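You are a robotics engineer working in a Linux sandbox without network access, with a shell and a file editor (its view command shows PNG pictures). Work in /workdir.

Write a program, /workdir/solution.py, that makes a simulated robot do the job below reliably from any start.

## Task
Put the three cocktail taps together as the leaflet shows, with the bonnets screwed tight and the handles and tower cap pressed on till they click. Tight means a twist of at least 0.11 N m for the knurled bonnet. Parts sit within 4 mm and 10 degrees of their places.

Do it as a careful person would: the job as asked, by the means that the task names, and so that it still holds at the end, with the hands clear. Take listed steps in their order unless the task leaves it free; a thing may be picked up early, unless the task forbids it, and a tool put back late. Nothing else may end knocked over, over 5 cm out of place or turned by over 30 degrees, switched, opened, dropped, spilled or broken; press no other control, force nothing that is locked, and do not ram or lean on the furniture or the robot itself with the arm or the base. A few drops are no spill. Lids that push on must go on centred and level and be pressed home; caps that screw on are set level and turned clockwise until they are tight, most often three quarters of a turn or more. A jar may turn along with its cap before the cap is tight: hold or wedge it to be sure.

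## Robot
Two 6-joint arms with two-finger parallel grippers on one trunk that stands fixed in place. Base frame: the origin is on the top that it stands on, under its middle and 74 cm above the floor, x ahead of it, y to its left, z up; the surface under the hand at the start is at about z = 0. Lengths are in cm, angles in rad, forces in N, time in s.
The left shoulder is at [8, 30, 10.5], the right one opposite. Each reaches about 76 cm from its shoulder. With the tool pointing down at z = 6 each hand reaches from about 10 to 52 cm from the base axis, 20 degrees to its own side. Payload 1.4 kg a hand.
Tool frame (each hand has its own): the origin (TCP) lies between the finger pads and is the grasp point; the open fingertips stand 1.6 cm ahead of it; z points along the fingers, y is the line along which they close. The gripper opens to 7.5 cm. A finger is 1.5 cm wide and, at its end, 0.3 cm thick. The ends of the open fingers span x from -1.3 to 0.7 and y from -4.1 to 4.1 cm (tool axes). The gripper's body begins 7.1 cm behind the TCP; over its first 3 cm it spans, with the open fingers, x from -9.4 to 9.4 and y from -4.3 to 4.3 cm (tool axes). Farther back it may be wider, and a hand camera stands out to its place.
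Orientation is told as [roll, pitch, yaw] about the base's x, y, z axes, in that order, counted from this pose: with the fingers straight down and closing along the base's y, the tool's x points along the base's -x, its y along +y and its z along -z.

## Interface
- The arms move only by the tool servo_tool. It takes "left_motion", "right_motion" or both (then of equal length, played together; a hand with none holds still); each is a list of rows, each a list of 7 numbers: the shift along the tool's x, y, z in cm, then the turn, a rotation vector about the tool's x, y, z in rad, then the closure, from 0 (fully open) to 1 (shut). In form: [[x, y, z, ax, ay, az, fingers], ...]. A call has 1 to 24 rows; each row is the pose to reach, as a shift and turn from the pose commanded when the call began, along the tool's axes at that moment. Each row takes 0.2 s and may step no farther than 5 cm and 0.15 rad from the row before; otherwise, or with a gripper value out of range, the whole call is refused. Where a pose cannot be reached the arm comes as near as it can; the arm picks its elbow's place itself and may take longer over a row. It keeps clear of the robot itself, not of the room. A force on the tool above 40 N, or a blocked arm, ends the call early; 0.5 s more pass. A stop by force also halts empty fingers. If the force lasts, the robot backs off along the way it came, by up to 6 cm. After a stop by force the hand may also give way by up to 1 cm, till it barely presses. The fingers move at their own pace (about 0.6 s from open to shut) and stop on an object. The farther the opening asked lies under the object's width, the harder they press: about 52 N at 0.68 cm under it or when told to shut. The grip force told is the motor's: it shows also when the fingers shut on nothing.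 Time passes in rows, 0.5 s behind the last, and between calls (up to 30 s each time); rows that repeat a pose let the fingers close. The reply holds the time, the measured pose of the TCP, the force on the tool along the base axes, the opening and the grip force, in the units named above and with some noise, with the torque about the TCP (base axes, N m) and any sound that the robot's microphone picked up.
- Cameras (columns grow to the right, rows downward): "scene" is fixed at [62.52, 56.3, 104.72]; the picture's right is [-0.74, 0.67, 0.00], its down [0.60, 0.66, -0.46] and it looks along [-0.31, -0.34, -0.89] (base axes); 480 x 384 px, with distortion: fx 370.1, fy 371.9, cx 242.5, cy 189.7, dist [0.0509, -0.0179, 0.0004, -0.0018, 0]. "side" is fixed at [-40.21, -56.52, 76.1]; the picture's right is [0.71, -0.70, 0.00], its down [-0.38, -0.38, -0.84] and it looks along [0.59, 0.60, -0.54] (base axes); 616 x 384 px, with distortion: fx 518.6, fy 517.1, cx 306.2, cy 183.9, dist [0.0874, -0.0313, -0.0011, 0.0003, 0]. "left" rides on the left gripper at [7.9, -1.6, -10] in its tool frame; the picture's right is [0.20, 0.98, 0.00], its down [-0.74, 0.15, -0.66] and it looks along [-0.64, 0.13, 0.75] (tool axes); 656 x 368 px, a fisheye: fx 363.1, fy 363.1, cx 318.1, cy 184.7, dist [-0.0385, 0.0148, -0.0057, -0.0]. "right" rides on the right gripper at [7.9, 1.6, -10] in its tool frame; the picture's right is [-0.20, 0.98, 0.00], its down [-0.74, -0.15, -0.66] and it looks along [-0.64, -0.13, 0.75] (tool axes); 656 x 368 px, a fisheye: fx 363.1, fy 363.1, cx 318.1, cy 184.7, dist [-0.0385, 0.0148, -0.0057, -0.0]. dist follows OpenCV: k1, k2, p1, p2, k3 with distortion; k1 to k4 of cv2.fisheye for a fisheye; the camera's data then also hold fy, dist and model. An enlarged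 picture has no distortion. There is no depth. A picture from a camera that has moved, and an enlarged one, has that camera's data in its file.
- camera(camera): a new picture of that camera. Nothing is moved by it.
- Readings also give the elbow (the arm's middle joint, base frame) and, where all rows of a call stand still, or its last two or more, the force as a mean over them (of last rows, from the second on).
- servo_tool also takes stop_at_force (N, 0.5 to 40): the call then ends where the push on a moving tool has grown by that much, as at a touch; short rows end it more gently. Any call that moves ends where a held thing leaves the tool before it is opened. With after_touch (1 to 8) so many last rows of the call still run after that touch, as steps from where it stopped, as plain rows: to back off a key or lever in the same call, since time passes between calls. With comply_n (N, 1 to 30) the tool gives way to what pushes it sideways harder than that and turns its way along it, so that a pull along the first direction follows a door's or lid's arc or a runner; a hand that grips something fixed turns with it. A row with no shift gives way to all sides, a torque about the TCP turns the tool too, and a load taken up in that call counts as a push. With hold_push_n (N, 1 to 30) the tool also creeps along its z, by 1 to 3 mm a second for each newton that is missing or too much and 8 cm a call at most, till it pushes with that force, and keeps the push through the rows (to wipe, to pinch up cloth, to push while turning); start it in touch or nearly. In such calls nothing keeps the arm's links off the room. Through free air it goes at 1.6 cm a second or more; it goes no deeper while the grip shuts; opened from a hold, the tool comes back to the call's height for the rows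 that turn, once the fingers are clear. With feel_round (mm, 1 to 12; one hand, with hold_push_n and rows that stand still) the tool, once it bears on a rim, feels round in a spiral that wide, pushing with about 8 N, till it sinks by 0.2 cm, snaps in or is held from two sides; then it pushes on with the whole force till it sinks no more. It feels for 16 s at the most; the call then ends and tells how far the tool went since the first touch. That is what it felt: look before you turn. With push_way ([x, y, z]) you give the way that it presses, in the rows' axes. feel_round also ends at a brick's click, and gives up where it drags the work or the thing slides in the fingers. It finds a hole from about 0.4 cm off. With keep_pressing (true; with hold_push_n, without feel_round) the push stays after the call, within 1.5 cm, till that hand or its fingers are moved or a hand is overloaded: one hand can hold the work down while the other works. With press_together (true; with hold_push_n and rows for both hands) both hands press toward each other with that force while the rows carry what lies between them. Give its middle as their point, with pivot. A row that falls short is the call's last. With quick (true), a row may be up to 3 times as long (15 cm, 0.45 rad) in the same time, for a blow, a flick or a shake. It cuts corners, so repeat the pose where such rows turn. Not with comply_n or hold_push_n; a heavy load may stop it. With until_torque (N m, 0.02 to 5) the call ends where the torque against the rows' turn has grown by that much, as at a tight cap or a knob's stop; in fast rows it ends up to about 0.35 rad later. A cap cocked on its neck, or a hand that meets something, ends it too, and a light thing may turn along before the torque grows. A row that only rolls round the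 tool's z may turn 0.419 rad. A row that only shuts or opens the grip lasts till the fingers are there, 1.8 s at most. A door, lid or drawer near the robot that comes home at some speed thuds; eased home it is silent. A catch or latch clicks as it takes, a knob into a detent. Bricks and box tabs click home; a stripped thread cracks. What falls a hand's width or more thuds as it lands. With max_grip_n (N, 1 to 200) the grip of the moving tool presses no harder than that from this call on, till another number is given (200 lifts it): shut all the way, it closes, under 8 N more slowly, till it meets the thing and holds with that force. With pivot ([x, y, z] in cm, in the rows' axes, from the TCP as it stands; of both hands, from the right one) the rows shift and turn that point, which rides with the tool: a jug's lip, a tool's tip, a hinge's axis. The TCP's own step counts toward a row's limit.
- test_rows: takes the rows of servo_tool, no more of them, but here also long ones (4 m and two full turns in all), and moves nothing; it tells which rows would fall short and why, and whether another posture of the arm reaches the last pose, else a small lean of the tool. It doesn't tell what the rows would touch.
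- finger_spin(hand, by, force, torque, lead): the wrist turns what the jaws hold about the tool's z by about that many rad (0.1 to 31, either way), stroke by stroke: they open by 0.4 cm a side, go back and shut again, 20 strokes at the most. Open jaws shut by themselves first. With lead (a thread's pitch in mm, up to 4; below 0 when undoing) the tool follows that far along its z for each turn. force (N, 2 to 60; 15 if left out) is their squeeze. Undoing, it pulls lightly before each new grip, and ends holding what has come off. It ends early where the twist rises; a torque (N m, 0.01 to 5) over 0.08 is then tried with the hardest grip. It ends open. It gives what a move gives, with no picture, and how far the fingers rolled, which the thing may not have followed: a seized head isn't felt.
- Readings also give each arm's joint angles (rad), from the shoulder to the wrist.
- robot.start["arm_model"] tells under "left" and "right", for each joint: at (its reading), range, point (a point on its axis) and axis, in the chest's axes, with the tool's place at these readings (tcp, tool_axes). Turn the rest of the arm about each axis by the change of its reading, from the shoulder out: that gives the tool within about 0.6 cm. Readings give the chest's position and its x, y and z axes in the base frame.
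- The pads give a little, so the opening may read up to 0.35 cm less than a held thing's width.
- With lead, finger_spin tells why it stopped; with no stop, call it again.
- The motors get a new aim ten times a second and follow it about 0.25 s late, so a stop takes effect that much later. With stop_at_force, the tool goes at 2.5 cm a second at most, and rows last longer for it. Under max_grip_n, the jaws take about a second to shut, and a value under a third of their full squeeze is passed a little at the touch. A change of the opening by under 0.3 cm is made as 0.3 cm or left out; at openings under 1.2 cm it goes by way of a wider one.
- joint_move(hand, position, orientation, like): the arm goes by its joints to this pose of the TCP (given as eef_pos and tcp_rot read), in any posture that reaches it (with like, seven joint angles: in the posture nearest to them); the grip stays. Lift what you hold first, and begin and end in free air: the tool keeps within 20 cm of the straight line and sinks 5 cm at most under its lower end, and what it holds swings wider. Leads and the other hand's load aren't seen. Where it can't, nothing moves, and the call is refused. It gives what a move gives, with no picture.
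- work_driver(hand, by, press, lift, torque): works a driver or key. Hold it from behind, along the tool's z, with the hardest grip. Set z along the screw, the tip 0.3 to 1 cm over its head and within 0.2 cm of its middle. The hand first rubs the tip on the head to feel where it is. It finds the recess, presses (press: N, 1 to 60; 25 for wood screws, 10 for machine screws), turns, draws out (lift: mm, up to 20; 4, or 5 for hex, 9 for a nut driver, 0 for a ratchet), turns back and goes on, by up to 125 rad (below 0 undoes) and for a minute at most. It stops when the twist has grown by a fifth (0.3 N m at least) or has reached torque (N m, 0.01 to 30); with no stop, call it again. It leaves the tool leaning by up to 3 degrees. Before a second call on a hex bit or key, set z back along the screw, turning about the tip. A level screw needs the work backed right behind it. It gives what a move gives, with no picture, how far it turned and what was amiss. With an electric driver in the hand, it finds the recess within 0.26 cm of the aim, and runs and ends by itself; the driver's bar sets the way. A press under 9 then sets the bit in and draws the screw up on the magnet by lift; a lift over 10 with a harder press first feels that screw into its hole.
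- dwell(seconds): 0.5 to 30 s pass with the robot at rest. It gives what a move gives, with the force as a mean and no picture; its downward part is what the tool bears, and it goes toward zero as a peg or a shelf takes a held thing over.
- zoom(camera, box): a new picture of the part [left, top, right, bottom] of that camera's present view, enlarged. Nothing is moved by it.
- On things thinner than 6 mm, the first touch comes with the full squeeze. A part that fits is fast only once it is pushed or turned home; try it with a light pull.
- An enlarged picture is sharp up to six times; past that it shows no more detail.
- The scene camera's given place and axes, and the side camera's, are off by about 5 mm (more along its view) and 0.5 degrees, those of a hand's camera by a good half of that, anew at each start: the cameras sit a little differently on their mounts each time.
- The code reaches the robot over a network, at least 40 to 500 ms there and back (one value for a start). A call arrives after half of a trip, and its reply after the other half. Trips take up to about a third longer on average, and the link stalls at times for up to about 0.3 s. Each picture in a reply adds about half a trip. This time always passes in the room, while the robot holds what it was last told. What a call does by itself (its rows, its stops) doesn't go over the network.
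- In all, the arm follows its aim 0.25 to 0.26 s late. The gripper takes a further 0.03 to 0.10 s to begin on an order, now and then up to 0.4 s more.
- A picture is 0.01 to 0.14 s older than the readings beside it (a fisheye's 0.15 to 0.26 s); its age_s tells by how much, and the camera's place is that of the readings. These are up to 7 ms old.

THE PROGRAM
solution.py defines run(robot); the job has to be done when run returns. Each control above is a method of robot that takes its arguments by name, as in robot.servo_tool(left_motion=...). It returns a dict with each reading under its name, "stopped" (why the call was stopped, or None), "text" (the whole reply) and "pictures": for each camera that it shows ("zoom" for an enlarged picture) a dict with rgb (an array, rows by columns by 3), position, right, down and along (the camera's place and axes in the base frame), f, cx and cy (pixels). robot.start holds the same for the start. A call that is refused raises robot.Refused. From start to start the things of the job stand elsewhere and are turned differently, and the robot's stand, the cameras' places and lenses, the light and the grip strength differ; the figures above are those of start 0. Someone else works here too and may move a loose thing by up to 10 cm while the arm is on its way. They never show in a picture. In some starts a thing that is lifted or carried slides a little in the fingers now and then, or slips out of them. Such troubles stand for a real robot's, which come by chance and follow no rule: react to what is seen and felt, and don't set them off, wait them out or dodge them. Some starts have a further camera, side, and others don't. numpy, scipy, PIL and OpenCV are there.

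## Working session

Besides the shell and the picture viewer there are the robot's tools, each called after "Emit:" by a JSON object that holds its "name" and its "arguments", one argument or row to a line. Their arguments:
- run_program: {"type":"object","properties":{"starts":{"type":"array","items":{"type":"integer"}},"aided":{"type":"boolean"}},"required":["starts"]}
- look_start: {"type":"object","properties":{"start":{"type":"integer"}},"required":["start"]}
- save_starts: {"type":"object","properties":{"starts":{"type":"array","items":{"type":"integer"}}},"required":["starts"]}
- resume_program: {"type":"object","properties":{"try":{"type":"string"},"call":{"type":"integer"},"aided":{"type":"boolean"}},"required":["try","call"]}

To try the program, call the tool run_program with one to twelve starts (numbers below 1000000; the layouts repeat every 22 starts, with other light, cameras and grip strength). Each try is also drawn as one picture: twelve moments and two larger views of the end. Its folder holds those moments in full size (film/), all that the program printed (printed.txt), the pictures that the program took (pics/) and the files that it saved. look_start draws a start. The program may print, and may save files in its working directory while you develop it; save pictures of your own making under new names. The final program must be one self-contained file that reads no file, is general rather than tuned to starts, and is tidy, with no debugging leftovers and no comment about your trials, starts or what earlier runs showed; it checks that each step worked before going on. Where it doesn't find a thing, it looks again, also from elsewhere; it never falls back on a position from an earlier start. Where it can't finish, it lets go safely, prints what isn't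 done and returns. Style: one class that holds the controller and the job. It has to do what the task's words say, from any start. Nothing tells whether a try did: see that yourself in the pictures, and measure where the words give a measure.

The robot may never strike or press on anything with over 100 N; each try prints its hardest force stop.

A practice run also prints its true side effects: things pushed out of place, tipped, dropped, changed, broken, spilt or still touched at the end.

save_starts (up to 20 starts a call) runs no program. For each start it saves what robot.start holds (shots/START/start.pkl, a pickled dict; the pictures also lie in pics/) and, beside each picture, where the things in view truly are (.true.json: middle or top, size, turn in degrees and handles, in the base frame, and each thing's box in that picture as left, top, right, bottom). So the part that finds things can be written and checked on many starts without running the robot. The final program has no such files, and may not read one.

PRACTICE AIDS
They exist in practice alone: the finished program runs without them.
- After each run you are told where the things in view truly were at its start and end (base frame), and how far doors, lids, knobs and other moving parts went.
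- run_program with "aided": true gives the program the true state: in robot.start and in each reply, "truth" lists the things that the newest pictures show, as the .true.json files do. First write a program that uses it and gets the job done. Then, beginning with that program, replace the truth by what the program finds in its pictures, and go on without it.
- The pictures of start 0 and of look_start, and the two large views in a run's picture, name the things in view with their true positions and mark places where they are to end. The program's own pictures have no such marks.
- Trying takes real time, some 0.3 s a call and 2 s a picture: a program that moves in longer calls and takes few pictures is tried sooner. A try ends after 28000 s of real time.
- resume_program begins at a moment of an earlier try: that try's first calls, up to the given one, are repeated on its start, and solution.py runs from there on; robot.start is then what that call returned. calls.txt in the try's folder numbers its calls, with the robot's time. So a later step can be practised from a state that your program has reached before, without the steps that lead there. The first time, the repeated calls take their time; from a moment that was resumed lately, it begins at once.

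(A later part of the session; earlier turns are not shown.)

```bash
cd /workdir && cat src/d_motion.py src/e_look.py
```

```text
Setback = RuntimeError      # a step did not go as planned and has to be tried anew
TROUBLES = (Setback, ValueError)


class TapAssembly:
    """The controller of the two arms and the job."""

    def __init__(self, robot):
        self.robot = robot
        self.reply = robot.start
        self.random = np.random.default_rng(0)
        self.sounds = []
        self.stand = np.eye(4)      # the robot's base frame in the world
        self.cameras = [Record(name=name, lens=picture)
                        for name, picture in robot.start["pictures"].items() if name not in SIDE]
        self.things = []
        self.piece = None           # the thing that is being mounted
        self.todo = sum(STEPS, [])
        self.room = []
        self.unseen = []            # where things may stand that are not found yet
        self.doubts = []            # finds that have shown only once: (thing, its pose before, the sight)
        self.arms = []
        for hand in SIDE:
            arm = Record(name=hand, lens=robot.start["pictures"][hand], width=7.5, squeeze=None, held=None,
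                         flaws=USUAL_FLAWS, sights=[], drift=np.eye(4), barred=[])
            arm.read = read_pose(robot.start, hand)
            arm.eye = inv(self.footing(arm) @ arm.read) @ make_view(arm.lens).pose      # the camera in the tool frame
            self.arms.append(arm)

    # ------------------------------------------------------------ where the arms truly are

    @staticmethod
    def footing(arm):
        return shift(6, 30 * SIDE[arm.name])

    def foot(self, arm, flaws):
        return arm.drift @ self.stand @ self.footing(arm) @ twist(flaws[:6])

    @staticmethod
    def bend(q, flaws):
        """How far the joints truly stand from their readings: offsets, and sag under the links' weight."""
        return np.r_[0, flaws[6:11]] + gravity_torques(q) @ (np.eye(4, 6, 1) * flaws[11:, None])

    def frames(self, arm, q, flaws=None):
        flaws = arm.flaws if flaws is None else flaws
        foot = self.foot(arm, flaws)
        return [foot @ F for F in chain(q + self.bend(q, flaws))]

    @staticmethod
    def joints(arm):
        return solve_joints(arm.read)

    @staticmethod
    def within_limits(q):
        return ((q > LIMITS[0] - 0.005) & (q < LIMITS[1] + 0.005)).all()

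    def tool(self, arm):
        return self.frames(arm, self.joints(arm))[6]

    def joints_for(self, arm, poses):
        """The readings at which the tool truly stands at these poses."""
        true = q = solve_joints(inv(self.foot(arm, arm.flaws)) @ poses)
        for _ in range(2):
            q = true - self.bend(q, arm.flaws)
        return q

    def learn(self, arm, view, seen, truly, doubt):
        """Refits the arm's flaws, given that a thing that truly stands at a pose, within doubt, was seen."""
        cover = inv(seen.info + np.diag([0.01] * 3 + [1.0] * 3)) + np.diag(np.square(doubt))
        arm.sights.append((view.joints, inv(self.frames(arm, view.joints)[6]) @ seen.pose, inv(truly),
                           inv(np.linalg.cholesky(cover))))
        q, in_tool, back, weight = (np.array(v) for v in zip(*arm.sights))

        def misfit(flaws):
            off = weight @ untwist(back @ self.frames(arm, q, flaws)[6] @ in_tool)[..., None]
            return np.r_[off.ravel(), (flaws - USUAL_FLAWS) / FLAW_SPREAD]

        arm.flaws = least_squares(misfit, arm.flaws, x_scale=FLAW_SPREAD, loss="soft_l1", f_scale=2, max_nfev=20).x

    # ------------------------------------------------------------ keeping clear

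    def balls(self, arm, q, width, load=None):
        """Middles (posture, ball, xyz) and radii of the balls that make up an arm and its load."""
        F = self.frames(arm, q)
        groups = [(6, hand_balls(arm.name, width))] + [(i, np.array(b)) for i, b in LINK_BALLS.items()]
        if load is not None:
            points = HULLS[load.kind]
            cell = max(np.ptp(points, axis=0).max() / 12, 0.7)
            points = apply(load.grip, points[np.unique(np.round(points / cell), axis=0, return_index=True)[1]])
            groups.append((6, np.c_[points, np.full(len(points), 0.1)]))
        middles = [b[:, :3] @ np.swapaxes(F[i][:, :3, :3], 1, 2) + F[i][:, None, :3, 3] for i, b in groups]
        return np.concatenate(middles, 1), np.concatenate([b[:, 3] for _, b in groups])

    def gaps(self, arm, q, width, load=None, but=(), finesse=1.0, alone=False):
        """For each posture, the arm's gaps to its joints' limits, to itself, to the room, to where things are unseen,
        to the things and to the other arm. The fingers' gaps count finesse times."""
        wrist = SHOULDER[0] + np.sin(q[:, 1:4].cumsum(1)) @ [UPPER_ARM, FOREARM, WRIST]
        spare = np.minimum(np.minimum(q - LIMITS[0], LIMITS[1] - q).min(1), 0.4 * q[:, 2] ** 2)
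        gaps = np.tile(np.nan_to_num(np.minimum(150 * spare - 4, wrist - 4), nan=-9.0), (6, 1))
        ok = gaps[0] > -5
        if not ok.any():
            return gaps
        middles, radii = self.balls(arm, q[ok], width, load)
        far = np.array([middles[..., 2], *np.full((3, *middles.shape[:2]), 99.0)])
        for i, S in [(0, S) for S in self.room] + [(1, S) for S in self.unseen]:
            far[i] = np.minimum(far[i], (middles @ S[:, :3].T - S[:, 3]).max(2))
        for thing in self.things:
            if thing.lost or thing is arm.held or any(thing is b for b in but):
                continue
            local = apply(inv(thing.pose), middles)
            lo, hi = BOUNDS[thing.kind]
            near = np.maximum(lo - local, local - hi).max(2) < radii + 3
            if near.any():
                far[2, near] = np.minimum(far[2, near], distance(local[near], SHAPES[thing.kind].solids))
        for other in self.arms:
            if other is not arm and not alone:
                their, sizes = self.balls(other, self.joints(other)[None], other.width, other.held)
                near = np.maximum(their[0].min(0) - middles, middles - their[0].max(0)).max(2) < 12
                far[3, near] = (cdist(middles[near], their[0]) - sizes - 2).min(1, initial=99)
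        far -= radii
        far[..., :FINGER_BALLS] *= finesse
        upper = np.flatnonzero(radii == LINK_BALLS[1][0][3])
        hand = middles[:, FINGER_BALLS:upper[0], None] - middles[:, None, upper]
        own = (norm(hand, axis=3) - radii[FINGER_BALLS:upper[0], None] - radii[upper]).min((1, 2))
        gaps[1:, ok] = [np.minimum(own, 2 * leeway(arm.name, q[ok]) - 0.3), *far.min(2)]
        return gaps

    def route(self, arm, start, goal):
        """Postures between which the arm goes freely from start to goal."""
        ends = np.array([start, goal])
        if not self.within_limits(goal):
            raise Setback("a pose is out of the %s arm's reach" % arm.name)
        slack = self.gaps(arm, ends, arm.width, arm.held) - 0.15
        slack = np.maximum(slack.min(0), np.minimum(slack, 0.5))
        barred = [q for q in arm.barred if not near_any(q, ends)]

        def blocked(q):
            need = np.minimum((slack[:, None] + 0.12 * norm((q[:, None] - ends) * LEVERS, axis=2)).min(2), 2.2)
            return (self.gaps(arm, q, arm.width, arm.held) < need).any(0) | near_any(q, barred)

        def free(path):
            return not blocked(spaced(path, 1.5)).any()

        def toll(q):
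            """A way counts more where it raises or tips a load."""
            if not arm.held:
                return np.ones(len(q))
            load = self.frames(arm, np.vstack([ends, q]))[6] @ arm.held.grip
            return 1 + np.maximum(load[2:, 2, 3] - load[:2, 2, 3].max() - 3, 0) / 3 \
                + 5 * norm(load[2:, :3, 2] - load[1, :3, 2], axis=1)

        def effort(path):
            q = spaced(path, 4)
            return norm(np.diff(q, axis=0) * LEVERS, axis=1) @ np.convolve(toll(q), (1, 1), "valid")

        if free(ends):
            return ends
        q, ways = ends, []
        for wide in (0.15, 0.3, *[0.6] * 14):
            more = self.scatter(arm, ends, wide)
            q = np.vstack([q, more[~blocked(more)]])
            path = cheapest_way(q, toll(q), free)
            ways += [] if path is None else [path]
            if ways and (toll(ways[-1]).max() < 2.5 or len(ways) > 7):
                break
        if not ways:
            raise Setback("no free way for the %s arm" % arm.name)
        path = min(ways, key=effort)
        least = effort(path)
        for _ in range(20 * len(path)):         # takes out detours, of all joints or of some
            q = spaced(path, 5)
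            i, j = np.sort(self.random.choice(len(q), 2, replace=False))
            some = self.random.random(6) < self.random.choice((0.3, 1))
            part = np.where(some, np.linspace(q[i], q[j], j + 1 - i), q[i:j + 1])
            other = np.vstack([q[:i], part, q[j + 1:]])
            if effort(other) < 0.98 * least and free(part):
                path, least = other, effort(other)
        return path

    def scatter(self, arm, ends, wide, count=1000):
        """Postures about the way between two. In many of them a load is only shifted and turned level."""
        share = self.random.uniform(-0.1, 1.1, (count, 1)).clip(0, 1)
        noise = self.random.normal(size=(count, 6)) * wide
        q = ends[0] + share * (ends[1] - ends[0]) + noise * self.random.random((count, 1)) * 1.5
        if arm.held:
            way = line(*self.frames(arm, ends)[6] @ arm.held.grip)
            way = way[(share[:, 0] * (len(way) - 1)).astype(int)]
            loads = turn(2, 2.5 * noise[:, 3]) @ way
            loads[:, :3, 3] = way[:, :3, 3] + noise[:, :3] * [22, 22, 6] + 2 * Z
            q = np.vstack([q[:count // 3], self.joints_for(arm, loads @ inv(arm.held.grip))])
        return q[np.isfinite(q).all(1)]

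    # ------------------------------------------------------------ moving

    def call(self, name, **arguments):
        try:
            reply = getattr(self.robot, name)(**arguments)
        except self.robot.Refused as refusal:
            raise Setback("the robot refused a call: %s" % refusal) from None
        if "t" in reply:
            self.reply = reply
            for arm in self.arms:
                arm.read = read_pose(reply, arm.name)
        self.sounds += [line for line in reply["text"].splitlines() if line.startswith("heard")]
        return reply

    def play(self, arm, poses, **options):
        """Sends poses in the arm's own frame as rows. Gives why the arm stopped short, if it did."""
        closure = 1 - (arm.width if arm.squeeze is None else arm.squeeze) / 7.5
        aim = arm.read
        poses = [P for A, B in zip([aim, *poses], poses) for P in line(A, B, 4.5, 0.145)[1:]]
        for i in range(0, len(poses), 24):
            rows = [[*map(float, untwist(inv(aim) @ P)), float(closure)] for P in poses[i:i + 24]]
            reply = self.call("servo_tool", **{arm.name + "_motion": rows}, **options)
            aim = poses[i:i + 24][-1]
            stop = reply["stopped"] or next((k for k in reply if "out of reach" in k), None)
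            if arm.held and self.reply[arm.name + "_width"] < arm.held.hold.width / 2:
                thing, arm.held = arm.held, None
                thing.pose, thing.lost, thing.fell = shift(*(thing.pose + 2 * self.tool(arm))[:3, 3] / 3), True, True
                raise Setback("the %s slipped out of the fingers" % thing.kind)
            if stop:
                return stop
        return None

    def travel(self, arm, goal):
        """Goes to a posture by a free way."""
        self.swing(arm, self.route(arm, self.joints(arm), goal))

    def swing(self, arm, path):
        q = spaced(path, 0.3)
        poses = chain(q)[6]
        steps = untwist(inv(poses[:-1]) @ poses[1:])
        way = np.r_[0, np.maximum(norm(steps[:, :3], axis=1) / 3.0, norm(steps[:, 3:], axis=1) / 0.11).cumsum()]
        marks = np.linspace(0, way[-1], 2 + int(way[-1]))[1:]
        rows = list(poses[np.searchsorted(way, marks - 1e-9)])
        stop = self.play(arm, rows + rows[-1:] * 2)
        if stop:
            ahead = norm((q - self.joints(arm)) * LEVERS, axis=1).argmin() + 12
            arm.barred.append(q[min(ahead, len(q) - 1)])
            raise Setback("the %s arm stopped on its way: %s" % (arm.name, stop))

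    def slide(self, arm, goal, step=1.0, rest=2, **options):
        """Moves the tool straight to a pose in the world. Gives why it stopped short, if it did."""
        q = self.joints_for(arm, goal)
        if not self.within_limits(q):
            raise Setback("a pose is out of the %s arm's reach" % arm.name)
        rows = list(line(arm.read, chain(q)[6], step, 0.06)[1:])
        return self.play(arm, rows + rows[-1:] * rest, **options)

    def open_to(self, arm, width):
        if arm.squeeze is not None or abs(width - arm.width) > 0.05:
            arm.width, arm.squeeze = width, None
            self.play(arm, [arm.read] * 2)

    # ------------------------------------------------------------ looking

    def zoom(self, camera, middle, reach):
        size = np.array(camera.lens["rgb"].shape[1::-1])
        middle = np.clip(np.array([camera.lens["cx"], camera.lens["cy"]]) + middle, 30, size - 30)
        box = np.r_[np.maximum(middle - reach, 0), np.minimum(middle + reach, size)]
        view = make_view(self.call("zoom", camera=camera.name, box=[float(v) for v in box])["pictures"]["zoom"])
        view.camera = camera
        return view

    def snap(self, arm, point, half):
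        """An enlarged picture by the arm's camera that takes in half a width about a point in the world."""
        x, y, z = apply(inv(self.tool(arm) @ arm.eye), point)
        f, r = arm.lens["f"], np.hypot(x, y)
        angle = np.arctan2(r, z)
        angle *= 1 + sum(k * angle ** (2 * i + 2) for i, k in enumerate(arm.lens["dist"]))
        view = self.zoom(arm, f * angle * np.array([x, y]) / r, max(45, f * np.arctan2(half, np.hypot(r, z))))
        view.pose, view.joints = self.tool(arm) @ arm.eye, self.joints(arm)
        return view

    def look(self, camera, point, half, but=()):
        """The same by any camera, with all that may hide something in the picture."""
        if camera.name in SIDE:
            view = self.snap(camera, point, half)
        else:
            x, y, z = apply(inv(camera.pose), point)
            scale = camera.lens["f"] / z
            view = self.zoom(camera, np.array([x, y]) * scale, max(35, half * scale))
            view.pose = camera.pose
        view.screens = self.solids(but)
        for arm in self.arms:
            F = self.frames(arm, self.joints(arm))
            ends = [F[i][:3, 3] for i in range(5)] + [apply(F[6], (-4.35, 0, -7))]
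            view.screens += [rod(a, b, 3.8, 6) for a, b in zip(ends, ends[1:3 if arm is camera else None])]
            view.screens += moved(F[6], fingers(self.reply[arm.name + "_width"]).solids)
        return view

    def pose_of(self, thing):
        return next((self.tool(arm) @ thing.grip for arm in self.arms if arm.held is thing), thing.pose)

    def viewpoints(self, arm, point, near, far, gap=2.5, count=4000, alone=False):
        """Free postures in which the arm's camera has a point before it, and where the camera then is."""
        tilt, yaw, roll, u, v, depth = self.random.uniform((-25, 0, -25, -0.25, -0.35, near),
                                                           (65, 360, 25, 0.25, 0.05, far), (count, 6)).T
        rays = np.c_[u, v, np.ones(count)]
        poses = pointing(tilt, yaw) @ turn(0, roll * DEG)
        in_tool = apply(arm.eye, rays * (depth / norm(rays, axis=1))[:, None])
        poses[:, :3, 3] = point - (poses[:, :3, :3] @ in_tool[..., None])[..., 0]
        q = self.joints_for(arm, poses)
        ok = (self.gaps(arm, q, 7.5, arm.held, alone=alone).min(0) > gap) & ~near_any(q, arm.barred)
        return q[ok], poses[ok] @ arm.eye

    def parking(self, arm):
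        return np.array([0.35 * SIDE[arm.name], -0.55, 1.55, 1.55, 0.0, 0.0])

    def use(self, arm):
        """Takes the other arm out of the way."""
        for other in self.arms:
            if other is not arm and np.abs(self.joints(other) - self.parking(other)).max() > 0.1:
                self.travel(other, self.parking(other))
                other.drift = np.eye(4)

    def find_tower(self):
        """Sets the world frame on the tower, as the room's cameras show it."""
        views, tower = [self.zoom(camera, 0, 999) for camera in self.cameras], SHAPES["tower"]
        poses = [shift(x, y) @ turn(2, a * DEG) for x in (25, 55) for y in (-30, 0, 30) for a in range(0, 360, 12)]
        close = [search(tower, [M @ turn(2, a * DEG) for a in range(-9, 10, 3)], views, square(2.5, 0.5), 0.5)[0]
                 for _, M, _ in search(tower, poses, views, square(15, 1.5), 1.5, 4, 6)]
        M = max(close, key=lambda found: found[0])[1]
        seen = [fit(tower, M, [view], [1, 1, 0.7, 0.01, 0.01, 0.03], (3, 2, 1, 0.8)) for view in views]
        if max(s.match for s in seen) < 0.5:
            raise Setback("the tower was not found")
        self.stand = inv(levelled(max(seen, key=lambda s: s.match).pose, 0))
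        for camera, view, s in zip(self.cameras, views, seen):
            camera.pose = (inv(s.pose) if s.match > 0.5 else self.stand) @ view.pose
        self.things = [thing_at("tower", np.eye(4))]
        for arm in self.arms:
            arm.flaws, arm.sights = USUAL_FLAWS, []
        self.room = [np.array([[-1.0, 0, 0, -TABLE[1][0]]]), np.array([[0, -1.0, 0, -TABLE[1][1]]])] \
            + moved(self.stand, [cone(4.5, 0, 4.5, 10), rod((0, 0, 7), (-25, 0, 66), 3)] + [
                S for y in (30, -30) for S in moved(shift(6, y), [cone(4, 0, 6.5, 16), block((-3.6, -10, 0), (3.6, 10, 0.2))])])

    def gauge_camera(self, arm):
        """Finds how the camera sits on its mount, from its own fingers."""
        for _ in range(3):
            view = self.snap(arm, apply(self.tool(arm), (0, 0, -0.8)), 7)
            view.pose = arm.eye
            seen = fit(fingers(self.reply[arm.name + "_width"]), np.eye(4), [view], [0.3] * 3 + [0.005] * 3,
                       (16, 10, 6, 3, 1.5, 0.8), arm.eye)
            if seen.match > 0.7:
                arm.eye = inv(seen.pose) @ arm.eye
                return
            self.swing(arm, [self.joints(arm), self.joints(arm) - [0, 0, 0, 0.15, 0, 0]])
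        raise Setback("the %s hand's camera does not show its fingers" % arm.name)

    def sight_tower(self, arm):
        """Takes a picture of the whole tower and learns the arm's flaws from it."""
        tower, pivot = SHAPES["tower"], shift(-7, 0, 10)
        view = self.look(arm, pivot[:3, 3], 22, self.things[:1])
        ray = pivot[:3, 3] - view.pose[:3, 3]
        ray /= norm(ray)
        across = np.cross(ray, Z) / norm(np.cross(ray, Z))
        offsets = square(6, 0.6) @ [across, np.cross(ray, across), ray]
        starts = []
        for roll, depth in product((-6, -3, 0, 3, 6), (-1.5, 0, 1.5)):
            M = pivot @ twist(np.r_[depth * ray, roll * DEG * ray]) @ inv(pivot)
            table = scores(tower, M, [view], offsets, 0.6)
            starts.append((table.max(), shift(*offsets[table.argmax()]) @ M))
        starts.sort(key=lambda s: -s[0])
        seen = max((fit(tower, M, [view], [2] * 3 + [0.1] * 3, (8, 5, 3, 2, 1.2, 0.8), pivot) for _, M in starts[:4]),
                   key=lambda s: s.match)
        if seen.match > 0.72:
            seen.pose = seen.pose @ pivot
            self.learn(arm, view, seen, pivot, [0.05] * 3 + [0.002] * 3)
        return seen.match > 0.72

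    def gauge_arm(self, arm):
        """Looks at the tower from postures that differ much, to learn where the hand truly is."""
        self.use(arm)
        q, eyes = self.viewpoints(arm, (-7, 0, 11), 24, 42, gap=4.5)
        q = q[eyes[:, 2, 3] > 22]
        far = 200 - norm((q - self.joints(arm)) * LEVERS, axis=1)
        for n in range(min(8, len(q))):
            goal = q[far.argmax()]
            self.travel(arm, goal)
            if self.sight_tower(arm):
                self.search_views(self.panoramas([*self.cameras, arm]), ["leaflet"], False)
            if len(arm.sights) >= 4:
                return
            far = np.minimum(far if n else np.inf, norm((q - goal) * [1, 1, 1, 1, 1, 0.5], axis=1))
        if len(arm.sights) < 2:
            raise Setback("the %s hand's camera does not find the tower" % arm.name)
```

```bash
cd /workdir && cat src/e_more.py src/g_job.py
```

```text
    # ------------------------------------------------------------ finding the loose things

    def solids(self, but=()):
        return [S for thing in self.things if not thing.lost and not any(thing is b for b in but)
                for S in moved(self.pose_of(thing), SHAPES[thing.kind].solids)]

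    def occupied(self, points, things):
        """Which points lie within the outline of a thing or of the robot's stand, seen from above."""
        return np.any([distance(points * [1, 1, 0] + 0.1 * Z, self.room) < 0]
                      + [covers(thing, points) for thing in things if not thing.lost], 0)

    def floors(self, points, thing):
        """How high a missing thing would lie at each of the points; NaN where it cannot be, or be told from another."""
        heights = np.where(self.occupied(points, []) | (norm((points - self.stand[:3, 3])[:, :2], axis=1) < 10), np.nan, 0)
        for other in self.things:
            if other.lost or other.pose[2, 3] > 10:
                continue
            if thing.fell and thing.kind not in FLAT and other.kind in TOPS:
                heights = np.maximum(heights, covers(other, points) * (other.pose[2, 3] + TOPS[other.kind]))
            elif not thing.fell and RANK.get(other.kind, 0) <= RANK.get(thing.kind, 99):
                heights[covers(other, points)] = np.nan
        return heights.round(1)

    def inspect(self, camera, thing, reach, aim=None, known=False):
        """Looks closely at a thing. Gives its pose, if it shows within reach of where it should be."""
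        middle = shift(*middle_of(thing.kind, thing.pose))
        view = self.look(camera, middle[:3, 3] if aim is None else aim,
                         norm(np.ptp(BOUNDS[thing.kind], axis=0)) / 2 + reach, [thing])
        yaws = (0,) if is_round(thing.kind, thing.pose) else (0, -4, 4)
        poses = [middle @ turn(2, a * DEG) @ inv(middle) @ thing.pose for a in yaws]
        if thing.fell and not known:
            poses += [propped(thing.kind, pose, out, rise) for pose in poses for out in (X, -X, Y, -Y)
                      for rise in ((1, 2, 3) if thing.kind in FLAT else (0.7, 1.5))]
        lean = 0.04 if thing.fell else 0.01
        seen = track(SHAPES[thing.kind], poses, view, reach, [1, 1, 0.3, lean, lean, 0.1 if len(yaws) > 1 else 1e-4],
                     inv(thing.pose) @ middle, True, 180 if thing.pose[2, 2] < 0.7 and not known else 12 * thing.fell)
        match, paint, share = PROOF[thing.kind]
        seen.sure = seen.match > match - 0.05 and seen.share > 0.2 if known \
            else seen.match > match and seen.paint >= paint and seen.share > share
        return seen

    def scan(self, view, thing, count):
        """The likeliest poses in a view of a missing thing."""
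        kind, spots, found = thing.kind, SPOTS.reshape(-1, 3), []
        size = np.ptp(BOUNDS[kind], axis=0)[:2].max()
        step = np.clip(size / 16, 0.3, 1.5)
        half = step * round(min(20, 0.2 * view.pose[2, 3] / step))
        floors = self.floors(spots, thing)
        shown = shows(view, spots + np.outer(np.nan_to_num(floors) + 1, Z)).reshape(SPOTS.shape[:2])
        floors[~maximum_filter(shown, 1 + 2 * int(size / 9)).ravel()] = np.nan
        for floor, rest in product(np.unique(floors[floors > -1]), RESTS[kind] if thing.fell else [np.eye(4)]):
            mask = maximum_filter(np.pad((floors == floor).reshape(SPOTS.shape[:2]), 1), 1 + 2 * thing.fell)
            yaws = range(-32, 33, 8) if kind == "leaflet" else (0,) if is_round(kind, rest) \
                else range(0, 171 if kind in FLAT else 353, 8)
            rest = shift(*-middle_of(kind, rest)[:2] * thing.fell) @ rest
            poses = [shift(*tile + floor * Z) @ turn(2, a * DEG) @ rest for a in yaws
                     for tile in np.unique(np.round(spots[floors == floor] / (2 * half)), axis=0) * 2 * half]

            def allowed(places):
                return mask[tuple(np.clip((places[:, :2] - TABLE[0]) / 2 + 1.5, 0, np.add(SPOTS.shape[:2], 1))
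                                  .astype(int).T)]

            found += search(SHAPES[kind], poses, [altered(view, screens=[])], square(half, step), step,
                            count + 4 * thing.fell, max(2, size / 4), allowed, BOUNDS[kind].mean(0) * thing.fell)
        if thing.fell:
            found = [(self.merit(view, thing, M, step), M) for score, M, _ in found if score > 0.15]
        found.sort(key=lambda place: -place[0])
        return [M for score, M, *_ in found[:count] if score > (0 if thing.fell else LIKELY[kind])]

    def merit(self, view, thing, pose, step):
        """How far above doubt it is that a view shows a fallen thing within a step of a pose."""
        s, middle = SHAPES[thing.kind], shift(*middle_of(thing.kind, pose))
        widths = np.geomspace(1 + step * view.f / norm((middle - view.pose)[:3, 3]), 0.9, 4)
        seen = judged(s, fit(s, pose, [view], [0.5, 0.5, 0.2, 0.03, 0.03, 0.1], widths, inv(pose) @ middle), view)
        return (seen.match + 0.3 * seen.paint - 0.4) * min(seen.share, 0.8) * self.possible(thing, seen.pose)

    def outlooks(self, cameras, thing, near, radius, count):
        """Views of where a thing may lie about a point, each of where earlier ones showed least."""
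        spots = SPOTS[::2, ::2].reshape(-1, 3)
        spots = spots + np.outer(self.floors(spots, thing) + 1, Z)
        spots = spots[spots[:, 2] > 0]
        need = np.exp(-np.square(norm(spots[:, :2] - near[:2], axis=1) / radius))
        around = np.exp(-np.square(cdist(spots, spots) / 12))
        for n in range(count):
            middle = spots[(around @ need).argmax()]
            for camera in cameras(middle):
                view = self.look(camera, middle, min(radius, 22))
                need[shows(view, spots)] *= 0.3
                yield view
            need[norm(spots - middle, axis=1) < 9] *= 0.5

    def overhead(self, point):
        """Brings the camera of a free hand high over a point. Gives its arm, if one gets there."""
        options = []
        for arm in self.arms:
            if arm.held is None:
                q, eyes = self.viewpoints(arm, point, 26, 45, alone=True)
                options += [(eye[2] / norm(eye - point) - norm((p - self.joints(arm)) * LEVERS) / 400, arm, p)
                            for p, eye in zip(q, eyes[:, :3, 3]) if not hidden(point[None], eye, self.solids())[0]]
        if not options:
            return []
        _, arm, q = max(options, key=lambda option: option[0])
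        self.go_and_look(arm, q)
        return [arm]

    def go_and_look(self, arm, q):
        self.use(arm)
        arm.drift = np.eye(4)
        self.travel(arm, q)
        self.open_to(arm, 7.5)

    def missing(self, kinds):
        return [thing for thing in self.things if thing.lost and thing.kind in kinds]

    def panoramas(self, cameras):
        return (self.look(camera, np.array([0, 0, 8.0]), 99) for camera in cameras)

    def search_views(self, views, kinds=LIKELY, confirming=True):
        """Goes through views till no thing of these kinds is missing."""
        while self.missing(kinds) and (view := next(views, None)):
            for kind in kinds:
                wanted = self.missing([kind])
                for M in self.scan(view, wanted[-1], len(wanted) + 2) if wanted else ():
                    if wanted and self.possible(wanted[-1], M):
                        seen = self.inspect(view.camera, altered(wanted[-1], pose=M), 1 if kind in ROUND else 5)
                        if seen.sure:
                            self.doubts += [(wanted[-1], wanted[-1].pose, seen)] * (kind != "leaflet")
                            self.note(wanted.pop(), seen)
            if confirming:
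                self.confirm()

    def note(self, thing, seen):
        """Takes a find down. Less striking things that were thought to stand at that place are missing again."""
        thing.pose, thing.lost = seen.pose if thing.fell else levelled(seen.pose, 0), False
        thing.tumbled |= thing.fell
        for other in self.things:
            if RANK.get(other.kind, 0) > RANK.get(thing.kind, 99) and not (other.lost or other.done or thing.fell):
                other.lost = covers(thing, other.pose[None, :3, 3])[0]

    def confirm(self):
        """Looks from elsewhere at the things that have shown only once. Those that do not show again are missing."""
        self.doubts.sort(key=lambda doubt: doubt[2].pose[1, 3])
        while self.doubts:
            thing, before, first = self.doubts[-1]
            if not thing.lost:
                reach = 1 if first.view.camera.name in SIDE else 3
                seen = self.inspect(self.face(thing, first.view.pose[:3, 3]), thing, reach, None, True)
                off = norm(middle_of(thing.kind, seen.pose) - middle_of(thing.kind, thing.pose))
                seen.sure &= not thing.fell or seen.share > 0.45 and seen.match > PROOF[thing.kind][0] - 0.02
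                thing.pose, thing.lost = before, True
                if seen.sure and off < reach + (1 if thing.kind in FLAT else 0.4) and self.possible(thing, seen.pose):
                    self.note(thing, seen)
                    if thing.kind == "stocked rack":
                        self.unpack(thing, (first, seen))
            self.doubts.pop()

    def possible(self, thing, pose):
        """Whether a thing seen at a pose is not another that is known, nor the rim of the tray's seat."""
        off, middle = inv(STEPS[0][0][1]) @ pose, middle_of(thing.kind, pose)[None]
        inside = thing.fell and distance(middle + 0.3 * Z, self.solids([thing]))[0] < 0
        return self.floors(middle, thing)[0] > -1 and not inside \
            and not (thing.kind == "tray" and norm(off[:2, 3]) < 2.5 and abs(off[0, 0]) > 0.99 and off[2, 3] < -0.25)

    def unpack(self, rack, sights):
        """Takes down what stands in the rack, the badges by their colours."""
        holders = [shift(0, y, 1.4) for y in RACK_ROW]
        colours = max(permutations(BADGES), key=lambda order: sum(
            painted(SHAPES[colour], seen.pose @ at, seen.view)[0] for colour, at in zip(order, holders) for seen in sights))
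        rack.kind = "rack"
        for colour, at in zip(colours, holders):
            self.things += [thing_at(kind, rack.pose @ at @ shift(x, 0, z))
                            for kind, x, z in ((colour, 0, 0), ("handle", 5.2, 0), ("lever", -5.2, -0.9))]

    def survey(self):
        """Finds all things, and meanwhile learns where the hands truly are."""
        self.things += [thing_at(kind, None) for kind in (*LIKELY, "bush", "bush", "bonnet", "bonnet")]
        self.doubts, middle = [], np.array([-10.0, 0, 0])
        self.search_views(self.panoramas(self.cameras), list(LIKELY)[:4], False)
        self.search_views(self.outlooks(lambda point: self.cameras, self.things[-1], middle, 40, 5), LIKELY, False)
        low, behind = block((-99, -99, 0), (99, 99, 10)), block((9, -99, 0), (99, 99, 28))
        for arm in self.arms:
            self.unseen = [low] + [behind] * len(self.missing(["leaflet"]))
            self.gauge_camera(arm)
            self.gauge_arm(arm)
        self.unseen = [low] + [behind] * len(self.missing(["leaflet"]))
        self.confirm()
        self.search_views(self.outlooks(self.overhead, thing_at("bonnet", None), middle, 40, 24))
        self.unseen = [behind] * len(self.missing(["leaflet"]))

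    def find_again(self, thing):
        """Looks for a thing that is not where it was: there again, near there, then all over the table."""
        near = np.array([-10.0, 0, 0]) if thing.pose is None else thing.pose[:3, 3] * [1, 1, 0]
        self.unseen.append(block((-99, -99, 0), (99, 99, 9)))
        if thing.pose is not None and not thing.fell:
            seen = self.inspect(self.face(thing), thing, 1, None, True)
            if seen.sure:
                thing.pose, thing.lost = seen.pose, False
        for cameras, radius, count in ((self.overhead, 14, 4), (lambda point: self.cameras, 14, 2),
                                       (self.overhead, 40, 14), (lambda point: self.cameras, 40, 5)):
            thing.fell |= thing.kind not in LIKELY and thing.lost
            self.search_views(self.outlooks(cameras, thing, near, radius, count), [thing.kind])
        self.unseen.pop()
        if thing.lost:
            thing.fell = thing.kind in PARTS
            raise Setback("the %s was not found" % thing.kind)

    # ------------------------------------------------------------ the job

    def next_move(self, kind, goal):
        """The best move toward a goal of any loose thing of a kind. One that sits on the tower comes first."""
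        things = [thing for thing in self.things if thing.kind == kind and not (thing.done or thing.lost)]
        return max((self.plan(thing, goal) for thing in list(filter(self.on_tower, things)) or things),
                   key=lambda move: move.value, default=Record(value=-99, thing=None))

    def best_order(self, step):
        """The order of a step's parts in which they are least in each other's way."""
        options = []
        for order in permutations(step):
            before, values = [dict(vars(thing)) for thing in self.things], []
            for kind, goal in order:
                move = self.next_move(kind, goal)
                values.append(move.value)
                if move.value > -9:
                    move.thing.pose, move.thing.done = goal, True
            for thing, state in zip(self.things, before):
                vars(thing).update(state)
            options.append((min(values) + 0.2 * sum(values), order))
            if min(values) > 2:
                break
        return max(options, key=lambda option: option[0])[1]

    def bring(self, kind, goal):
        """Carries a thing of a kind to its goal, by way of stations where it has to be taken anew."""
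        for _ in range(16):
            if self.piece and self.piece.placed:
                return
            for thing in self.missing(["stocked rack", kind]):
                if thing.lost:
                    self.find_again(thing)
            if not any(arm.held for arm in self.arms):
                move = self.next_move(kind, goal)
                self.piece = move.thing
                if move.value < -9:
                    if any(arm.barred for arm in self.arms):
                        self.unbar()
                    elif self.piece:
                        self.shove(self.piece, goal)
                    continue
                self.piece.move = move
                self.fetch(move.arm, move.thing, move.hold)
            self.sounds, move = [], self.piece.move
            self.put(move.arm, move.place)
            self.piece.placed = move.final
        raise Setback("the %s does not get to its place" % kind)

    def check_seat(self, thing, goal):
        """Makes sure that a small thing sits in its place."""
        for arm in [arm for arm in self.arms if norm((self.tool(arm) - goal)[:3, 3]) < 15] + [None]:
            arm = arm or self.face(thing)
            self.sight_place(arm, goal[:3, 3] + Z * PARTS[thing.kind].depth)
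            if self.sight_on_tower(arm, thing):
                break
        else:
            thing.lost, thing.fell, thing.placed = True, True, False
            raise Setback("the %s does not show in its place" % thing.kind)
        if thing.pose[2, 3] > goal[2, 3] + 0.7 or thing.pose[2, 2] < np.cos(12 * DEG):
            thing.placed = False
            raise Setback("the %s has not sunk into its place" % thing.kind)
        thing.pose = goal

    def fasten(self, thing, goal):
        part = PARTS[thing.kind]
        if part.aside:
            self.push_home(thing, goal)
        else:
            self.check_seat(thing, goal)
            if thing.kind == "bonnet":
                self.screw(thing, goal)
            if part.click and not self.clicked():
                self.press_home(thing)
            thing.pose = shift(z=-THREAD * (thing.kind == "bonnet")) @ goal
        thing.done = True

    def free_hands(self, loaded_too):
        for arm in self.arms:
            if arm.held is None and arm.squeeze is not None:
                self.open_to(arm, min(max(arm.width, self.reply[arm.name + "_width"] + 1), 7.5))
                self.withdraw(arm)
            elif arm.held and loaded_too:
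                self.set_aside(arm)

    def mount(self, kind, goal):
        """Brings a thing of a kind to its goal and makes it fast there."""
        if kind == "grate":
            goal = levelled(next(thing.pose for thing in self.things if thing.kind == "tray"), goal[2, 3])
        self.unbar()

        def attempt(n):
            self.free_hands(n % 3 == 2)
            self.bring(kind, goal)
            self.fasten(self.piece, goal)

        if not self.persist(attempt, 12):
            raise Setback("the %s could not be mounted" % kind)
        self.piece = None
        self.todo = [(k, place) for k, place in self.todo if k != kind or norm((place - goal)[:3, 3]) > 2]

    def unbar(self):
        for arm in self.arms:
            arm.barred = []

    def persist(self, attempt, times):
        """Makes numbered attempts till one gets through. Gives whether one did."""
        for n in range(times):
            unseen = list(self.unseen)
            try:
                attempt(n)
                return True
            except TROUBLES as trouble:
                self.unseen = unseen
                self.report(trouble)
        return False

    def report(self, trouble):
        print("Setback:", trouble)

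    def get_ready(self, attempt):
        for arm in self.arms:
            q, goal = self.joints(arm), self.parking(arm)
            self.swing(arm, [q, np.r_[q[0], goal[1:]], goal])
        self.find_tower()
        self.survey()

    def assemble(self, attempt):
        for step in STEPS:
            for kind, goal in self.best_order(step):
                self.mount(kind, goal)

    def stand_back(self, attempt):
        """Sets down what a hand still holds, at last just where it is, and takes both hands clear."""
        for arm in self.arms:
            if arm.held and attempt > 1:
                self.slide(arm, shift(z=-self.pose_of(arm.held)[2, 3]) @ self.tool(arm), stop_at_force=10)
                self.release(arm, self.pose_of(arm.held))
        self.free_hands(True)
        self.use(None)

    def work(self):
        if self.persist(self.get_ready, 3):
            self.persist(self.assemble, 1)
        self.persist(self.stand_back, 4)
        if self.todo:
            print("Not done:", ", ".join(kind + " badge" * (kind in BADGES) for kind, _ in self.todo))
        else:
            print("All parts are mounted.")


def run(robot):
    TapAssembly(robot).work()
```

```bash
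cd /workdir && sed -n 1,260p src/f_work.py
```

```text
    # ------------------------------------------------------------ planning

    def freedom(self, arm, poses, width, but, lifts):
        """Rates tool poses by the room about the arm, there and with the hand raised and drawn back."""
        q = self.joints_for(arm, np.array([shift(z=up) @ poses @ shift(z=-back) for up, back in lifts]))
        rating = np.full(len(poses), -9.0)
        ok = ((q > LIMITS[0]) & (q < LIMITS[1])).all((0, 2)) & ~near_any(q, arm.barred).any(0)
        if ok.any():
            gap = self.gaps(arm, q[:, ok].reshape(-1, 6), width, but=but, finesse=12, alone=True).min(0)
            strain = np.square(2 * (q[0, ok] - LIMITS.mean(0)) / (LIMITS[1] - LIMITS[0])) @ [0.2, 0.2, 0.2, 0, 0.5, 0.4]
            gap = gap.reshape(len(lifts), -1).min(0)
            rating[ok] = np.where(gap > 0.3, 1 + np.minimum(gap, 2.5) - 0.5 * strain, gap - 0.3)
        return rating

    def grips(self, arm, thing, at, holds, setting=False):
        """For each hold, the rating and the pose of the best way to apply it to a thing at a pose."""
        part = PARTS[thing.kind]
        ats = at[None] if thing.kind in FLAT else alike(thing.kind, at)
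        aside = setting and part.aside and at[2, 3] > 0.3
        poses = np.array([ats @ shift(*(part.aside * hold.out + part.depth * Z) * bool(aside)) @ hold.pose
                          for hold in holds])
        openings, ratings = np.array([hold.opening for hold in holds]), np.zeros(poses.shape[:2])
        for opening in np.unique(openings):
            same = openings == opening
            ratings[same] = self.freedom(arm, np.vstack(poses[same]), opening, [thing],
                                         [(0, 0), (part.lift, 0), (2, 3)]).reshape(-1, len(ats))
        return ratings.max(1), poses[np.arange(len(holds)), ratings.argmax(1)]

    def clear_spots(self, thing, rests):
        """Free places on the table where a thing can be laid in any of these ways."""
        others = [other for other in self.things if other is not thing]
        spots = apply(self.stand, [(x, y, 0) for x in (22, 32, 42) for y in range(-48, 49, 12)]) * [1, 1, 0]
        places = [shift(*spot) @ turn(2, a * DEG) @ rest for spot in spots for rest in rests
                  for a in ((0,) if is_round(thing.kind, rest) else range(0, 360, 90))]
        return [place for place in places if (place[:2, 3] > TABLE[0] + 4).all() and not self.occupied(
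            np.vstack([apply(place, HULLS[thing.kind]) + 3 * way for way in (X, -X, Y, -Y, 0 * X)]), others).any()]

    def stations(self, thing):
        """Free places where a thing can be set down to be taken anew."""
        rests = RESTS[thing.kind][:2 if thing.pose[2, 2] < 0.7 else 1]
        if thing.kind in ("cap", "bonnet") and thing.pose[2, 2] < -0.7:
            rests = [shift(z=0.6) @ toppled(SHAPES[thing.kind], 98 * DEG)]
        if thing.kind not in BADGES:
            return self.clear_spots(thing, rests)
        return self.clear_spots(thing, rests[1:]) + [
            place @ turn(2, a * DEG) for _, place in STEPS[3] for a in (0, 180)
            if all(other.lost or norm(other.pose[:3, 3] - place[:3, 3]) > 2 for other in self.things)]

    def plan(self, thing, goal):
        """The arm, the hold and the place for a thing's next move: its goal, or else a station on the way."""
        holds = PARTS[thing.kind].holds + (PARTS[thing.kind].rescue if thing.pose[2, 2] < 0.7 else [])
        places = [goal, goal @ turn(2, np.pi)] if thing.kind in FLAT or thing.kind in BADGES and thing.tumbled else [goal]
        goals = len(places)

        def rate(at, setting=False):
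            return np.array([self.grips(arm, thing, at, holds, setting)[0] for arm in self.arms])

        def worth(take, put):
            least = np.minimum(take, put)
            return np.where(least > 0, least + 0.1 * np.maximum(take, put) - [hold.cost for hold in holds], -99)

        take, tables = rate(thing.pose), np.array([rate(place, True) for place in places])
        if worth(take, tables).max() < 1.2 and min(take.max(), tables.max()) > 0:
            places += self.stations(thing)
            tables = np.array([*tables, *map(rate, places[goals:])])
        onward = np.where(np.arange(len(places)) < goals, 99.0, -99.0)
        links = np.array([worth(table, tables).max((1, 2)) for table in tables])
        for _ in range(3):
            onward = np.maximum(onward, np.minimum(links, onward).max(1) - 1.2)
        values = np.minimum(worth(take, tables) - 1.2 * (onward < 99)[:, None, None], onward[:, None, None])
        values += 0.01 * worth(take, tables) - np.array(
            [0.4 * abs(heading(inv(thing.pose) @ place)) * (thing.kind in FLAT) for place in places])[:, None, None]
        n, i, j = np.unravel_index(values.argmax(), values.shape)
        return Record(value=values.max(), thing=thing, arm=self.arms[i], hold=holds[j], place=places[n], final=n < goals)

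    # ------------------------------------------------------------ taking things

    def on_tower(self, thing):
        return not thing.lost and (thing.kind == "tower" or thing.placed or thing.pose[2, 3] > 10)

    def reach_for(self, arm, thing, pose, opening):
        """Brings the open hand near a pose at a thing and looks at it. Gives the pose as it then should be."""
        hold = inv(thing.pose) @ pose
        self.use(arm)
        self.open_to(arm, opening)
        arm.drift = np.eye(4)
        self.travel(arm, self.joints_for(arm, shift(z=2) @ pose @ shift(z=-3)))
        if self.on_tower(thing):
            self.sight_place(arm, pose[:3, 3])
            found = thing.placed or self.sight_on_tower(arm, thing)
        else:
            seen = self.inspect(arm, thing, 1.5, pose[:3, 3] if PARTS[thing.kind].aside else None, True)
            found, thing.pose = seen.sure, seen.pose if seen.sure else thing.pose
        if not found:
            thing.lost, thing.fell, thing.placed = True, thing.fell or self.on_tower(thing), False
            raise Setback("the %s is not where it was" % thing.kind)
        return thing.pose @ hold

    def fetch(self, arm, thing, hold):
        part = PARTS[thing.kind]
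        pose = self.grips(arm, thing, thing.pose, [hold])[1][0]
        thing.pose = pose @ inv(hold.pose)
        pose = self.reach_for(arm, thing, pose, hold.opening)
        thing.lost = True
        arm.barred.append(self.joints_for(arm, pose))       # till this grip has proved good
        self.approach(arm, pose, (1.8, 0.6, 0), 0.08)
        thing.grip, thing.hold = inv(self.tool(arm)) @ thing.pose, hold
        self.grasp(arm, hold.width, part.squeeze)
        arm.held, thing.lost, thing.placed = thing, False, False
        pose = self.tool(arm)
        stop = self.slide(arm, shift(z=part.lift) @ pose, step=0.5, stop_at_force=22)
        if stop and "out of reach" not in stop:
            self.slide(arm, pose, step=0.5, stop_at_force=10)
            arm.held, thing.lost, thing.fell = None, True, True
            raise Setback("the %s did not come up" % thing.kind)
        arm.barred.pop()

    def approach(self, arm, pose, heights, tolerance):
        """Comes down on a pose in stages, each of which takes out what the joints' friction left over."""
        for height in heights:
            if self.slide(arm, shift(z=height) @ pose, step=0.5, stop_at_force=14):
                height = self.tool(arm)[2, 3] - pose[2, 3] + 0.2
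                if height > heights[-1] + 0.9 and arm.held is None:
                    arm.barred.append(self.joints_for(arm, shift(z=heights[-1]) @ pose))
                    self.withdraw(arm)
                    raise Setback("something is in the %s hand's way" % arm.name)
                self.slide(arm, shift(z=height) @ pose)
                break
        pose = shift(z=height) @ pose
        for _ in range(3):
            off = (self.tool(arm) - pose)[:3, 3]
            if norm(off * [1, 1, 0.4]) < tolerance or norm(off) > 0.5:
                return
            self.slide(arm, shift(z=np.clip(off[2], -0.1, 0.1)) @ pose)

    def grasp(self, arm, width, squeeze):
        arm.squeeze = 0.0
        self.play(arm, [arm.read] * 3, max_grip_n=squeeze)
        if not self.holds_width(arm, width):
            raise Setback("the fingers closed on %.1f cm, not on %.1f cm" % (self.reply[arm.name + "_width"], width))

    def holds_width(self, arm, width):
        return -min(0.45, width / 2) < self.reply[arm.name + "_width"] - width < 0.25

    # ------------------------------------------------------------ placing things

    def measure_grip(self, arm, roll=24):
        """Finds from a picture how a small thing lies in the hand, where it may have slid down."""
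        thing = arm.held
        lo, hi = BOUNDS[thing.kind]
        for _ in range(2):
            pose = self.pose_of(thing)
            view = self.look(arm, apply(pose, (lo + hi) / 2), norm(hi - lo) / 2 + 0.3, [thing])
            seen = track(SHAPES[thing.kind], [shift(z=-sunk) @ pose for sunk in np.arange(0, hi[2] / 3, 0.5)], view, 0.4,
                         [0.2, 0.1, 0.2, 0.03, 0.04, 0.02], inv(thing.grip) @ shift(z=1), roll=roll)
            if seen.match < 0.4:
                raise Setback("the %s does not show in the hand" % thing.kind)
            thing.grip = inv(self.tool(arm)) @ seen.pose
            if norm((seen.pose - pose)[:3, 3]) < 0.4:
                return

    def sight_place(self, arm, point, but=None):
        """Takes out the arm's error near a point of the tower, from how its camera shows the tower there."""
        marks = self.things[:1] + [thing for thing in self.things[1:] if self.on_tower(thing) and thing is not but
                                   and thing is not arm.held and (thing.done if point[2] > 10 else thing.kind in FLAT)]
        view = self.look(arm, point, 10 if point[2] > 10 else 20, marks)
        seen = track(joined(*[(thing.pose, SHAPES[thing.kind]) for thing in marks]), [np.eye(4)], view, 0.8,
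                     [0.3] * 3 + [0.012] * 3, shift(*point))
        if seen.match > 0.55:
            arm.drift = inv(seen.pose) @ arm.drift
        elif point[2] > 10:
            raise Setback("the tower does not show as it should")

    def sight_on_tower(self, arm, thing):
        """Finds just how a small thing sits on the tower. Gives whether it is about where it should be."""
        lo, hi = BOUNDS[thing.kind]
        middle = shift(*(lo + hi) / 2)
        view = self.look(arm, (thing.pose @ middle)[:3, 3], norm(hi - lo) / 2 + 2.5, [thing])
        seen = track(SHAPES[thing.kind], [shift(z=z) @ thing.pose for z in (0, -0.4, 0.4, 1)], view, 0.3,
                     [0.12, 0.12, 0.5, 0.04, 0.04, 0.01], middle, level=True)
        if seen.match < PROOF[thing.kind][0] - 0.1:
            return False
        thing.pose = seen.pose
        return True

    def face(self, thing, before=None):
        """Brings the camera of a free hand to where it shows most of a thing, away from where a camera was before.
        Gives its arm."""
        points = apply(thing.pose, HULLS[thing.kind])
        points, solids, options = points[::1 + len(points) // 40], self.solids([thing]), []
        for arm in self.arms:
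            own = moved(inv(arm.eye), fingers(7.5).solids)
            for q, eye in zip(*self.viewpoints(arm, points.mean(0), 20, 32, alone=True)):
                view = Record(pose=eye, f=363, middle=np.array([340, 170]), size=(680, 340), screens=solids + moved(eye, own))
                steep = min((eye[2, 3] - points[:, 2].mean()) / norm(eye[:3, 3] - points.mean(0)), 0.8)
                anew = 0 if before is None else min(norm(aimed(points.mean(0), before)[:3, 2]
                                                         - aimed(points.mean(0), eye[:3, 3])[:3, 2]), 0.5)
                options.append((shows(view, points).mean() + 0.7 * steep + anew + self.random.uniform(0, 0.05)
                                - norm((q - self.joints(arm)) * LEVERS) / 500, arm, q))
        if not options:
            raise Setback("no hand's camera gets to face the %s" % thing.kind)
        _, arm, q = max(options, key=lambda option: option[0])
        self.go_and_look(arm, q)
        return arm

    def sight_long(self, thing, goal):
        """Finds how the tray or the grate lies: on the rim of its place, with one side on that, or in its place.
        Gives whether it is in its place."""
        arm, rim = self.face(thing), PARTS[thing.kind].depth
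        flat = levelled(thing.pose, goal[2, 3])
        poses = [flat] + [shift(z=rim) @ flat @ turn(2, a * DEG) for a in range(-12, 13, 3)]
        for out, a in product((X, -X, Y, -Y), (-3, 0, 3)):
            overhang = max((flat[:3, 3] - goal[:3, 3]) @ flat[:3, :3] @ out, 0)
            poses.append(propped(thing.kind, flat @ turn(2, a * DEG), out, rim, overhang))
        self.sight_place(arm, goal[:3, 3], thing)
        view = self.look(arm, flat[:3, 3] + Z, 16, [thing])
        seen = track(SHAPES[thing.kind], poses, view, 1.5, [0.5, 0.5, 0.2, 0.015, 0.03, 0.04], shift(z=1.5), level=True)
        home = fit(SHAPES[thing.kind], goal, [view], [0.1, 0.1, 0.01, 0.001, 0.001, 0.01], (3, 2, 1.2, 0.9), shift(z=1.5))
        if home.match > max(PROOF[thing.kind][0] - 0.03, seen.match - 0.045):
            thing.pose = home.pose
            return True
        if seen.match < 0.6:
            thing.lost, thing.fell, thing.placed = True, True, False
            raise Setback("the %s does not show where it was put" % thing.kind)
        thing.pose = seen.pose
        return False

    def put(self, arm, place):
        """Carries the held thing to a place, sets it there and lets go."""
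        thing = arm.held
        part = PARTS[thing.kind]
        place = self.grips(arm, thing, place, [thing.hold], True)[1][0] @ inv(thing.hold.pose)
        pose = place @ inv(thing.grip)
        self.use(arm)
        self.travel(arm, self.joints_for(arm, shift(z=part.lift) @ pose))
        if place[2, 3] > 10:
            self.insert(arm, place)
        else:
            if not part.aside:
                self.measure_grip(arm)
            elif place[2, 3] > 0.3:
                self.sight_place(arm, pose[:3, 3])
            pose = place @ inv(thing.grip)
            self.approach(arm, pose, (1.5, 0.5, 0.25), 0.08)
            self.slide(arm, shift(z=-0.25) @ pose, step=0.25, stop_at_force=8)
        self.release(arm, place)

    def set_aside(self, arm):
        """Stands the held thing on a free spot of the table."""
        thing = arm.held
        hold = altered(thing.hold, pose=inv(thing.grip))
        pose = max((self.grips(arm, thing, place, [hold]) for place in self.clear_spots(thing, RESTS[thing.kind][:2])),
                   key=lambda option: option[0][0])[1][0]
        self.use(arm)
        self.travel(arm, self.joints_for(arm, shift(z=3) @ pose))
        self.slide(arm, shift(z=-0.3) @ pose, step=0.3, stop_at_force=10)
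        self.release(arm, pose @ thing.grip)
        thing.lost = thing.fell = True
```

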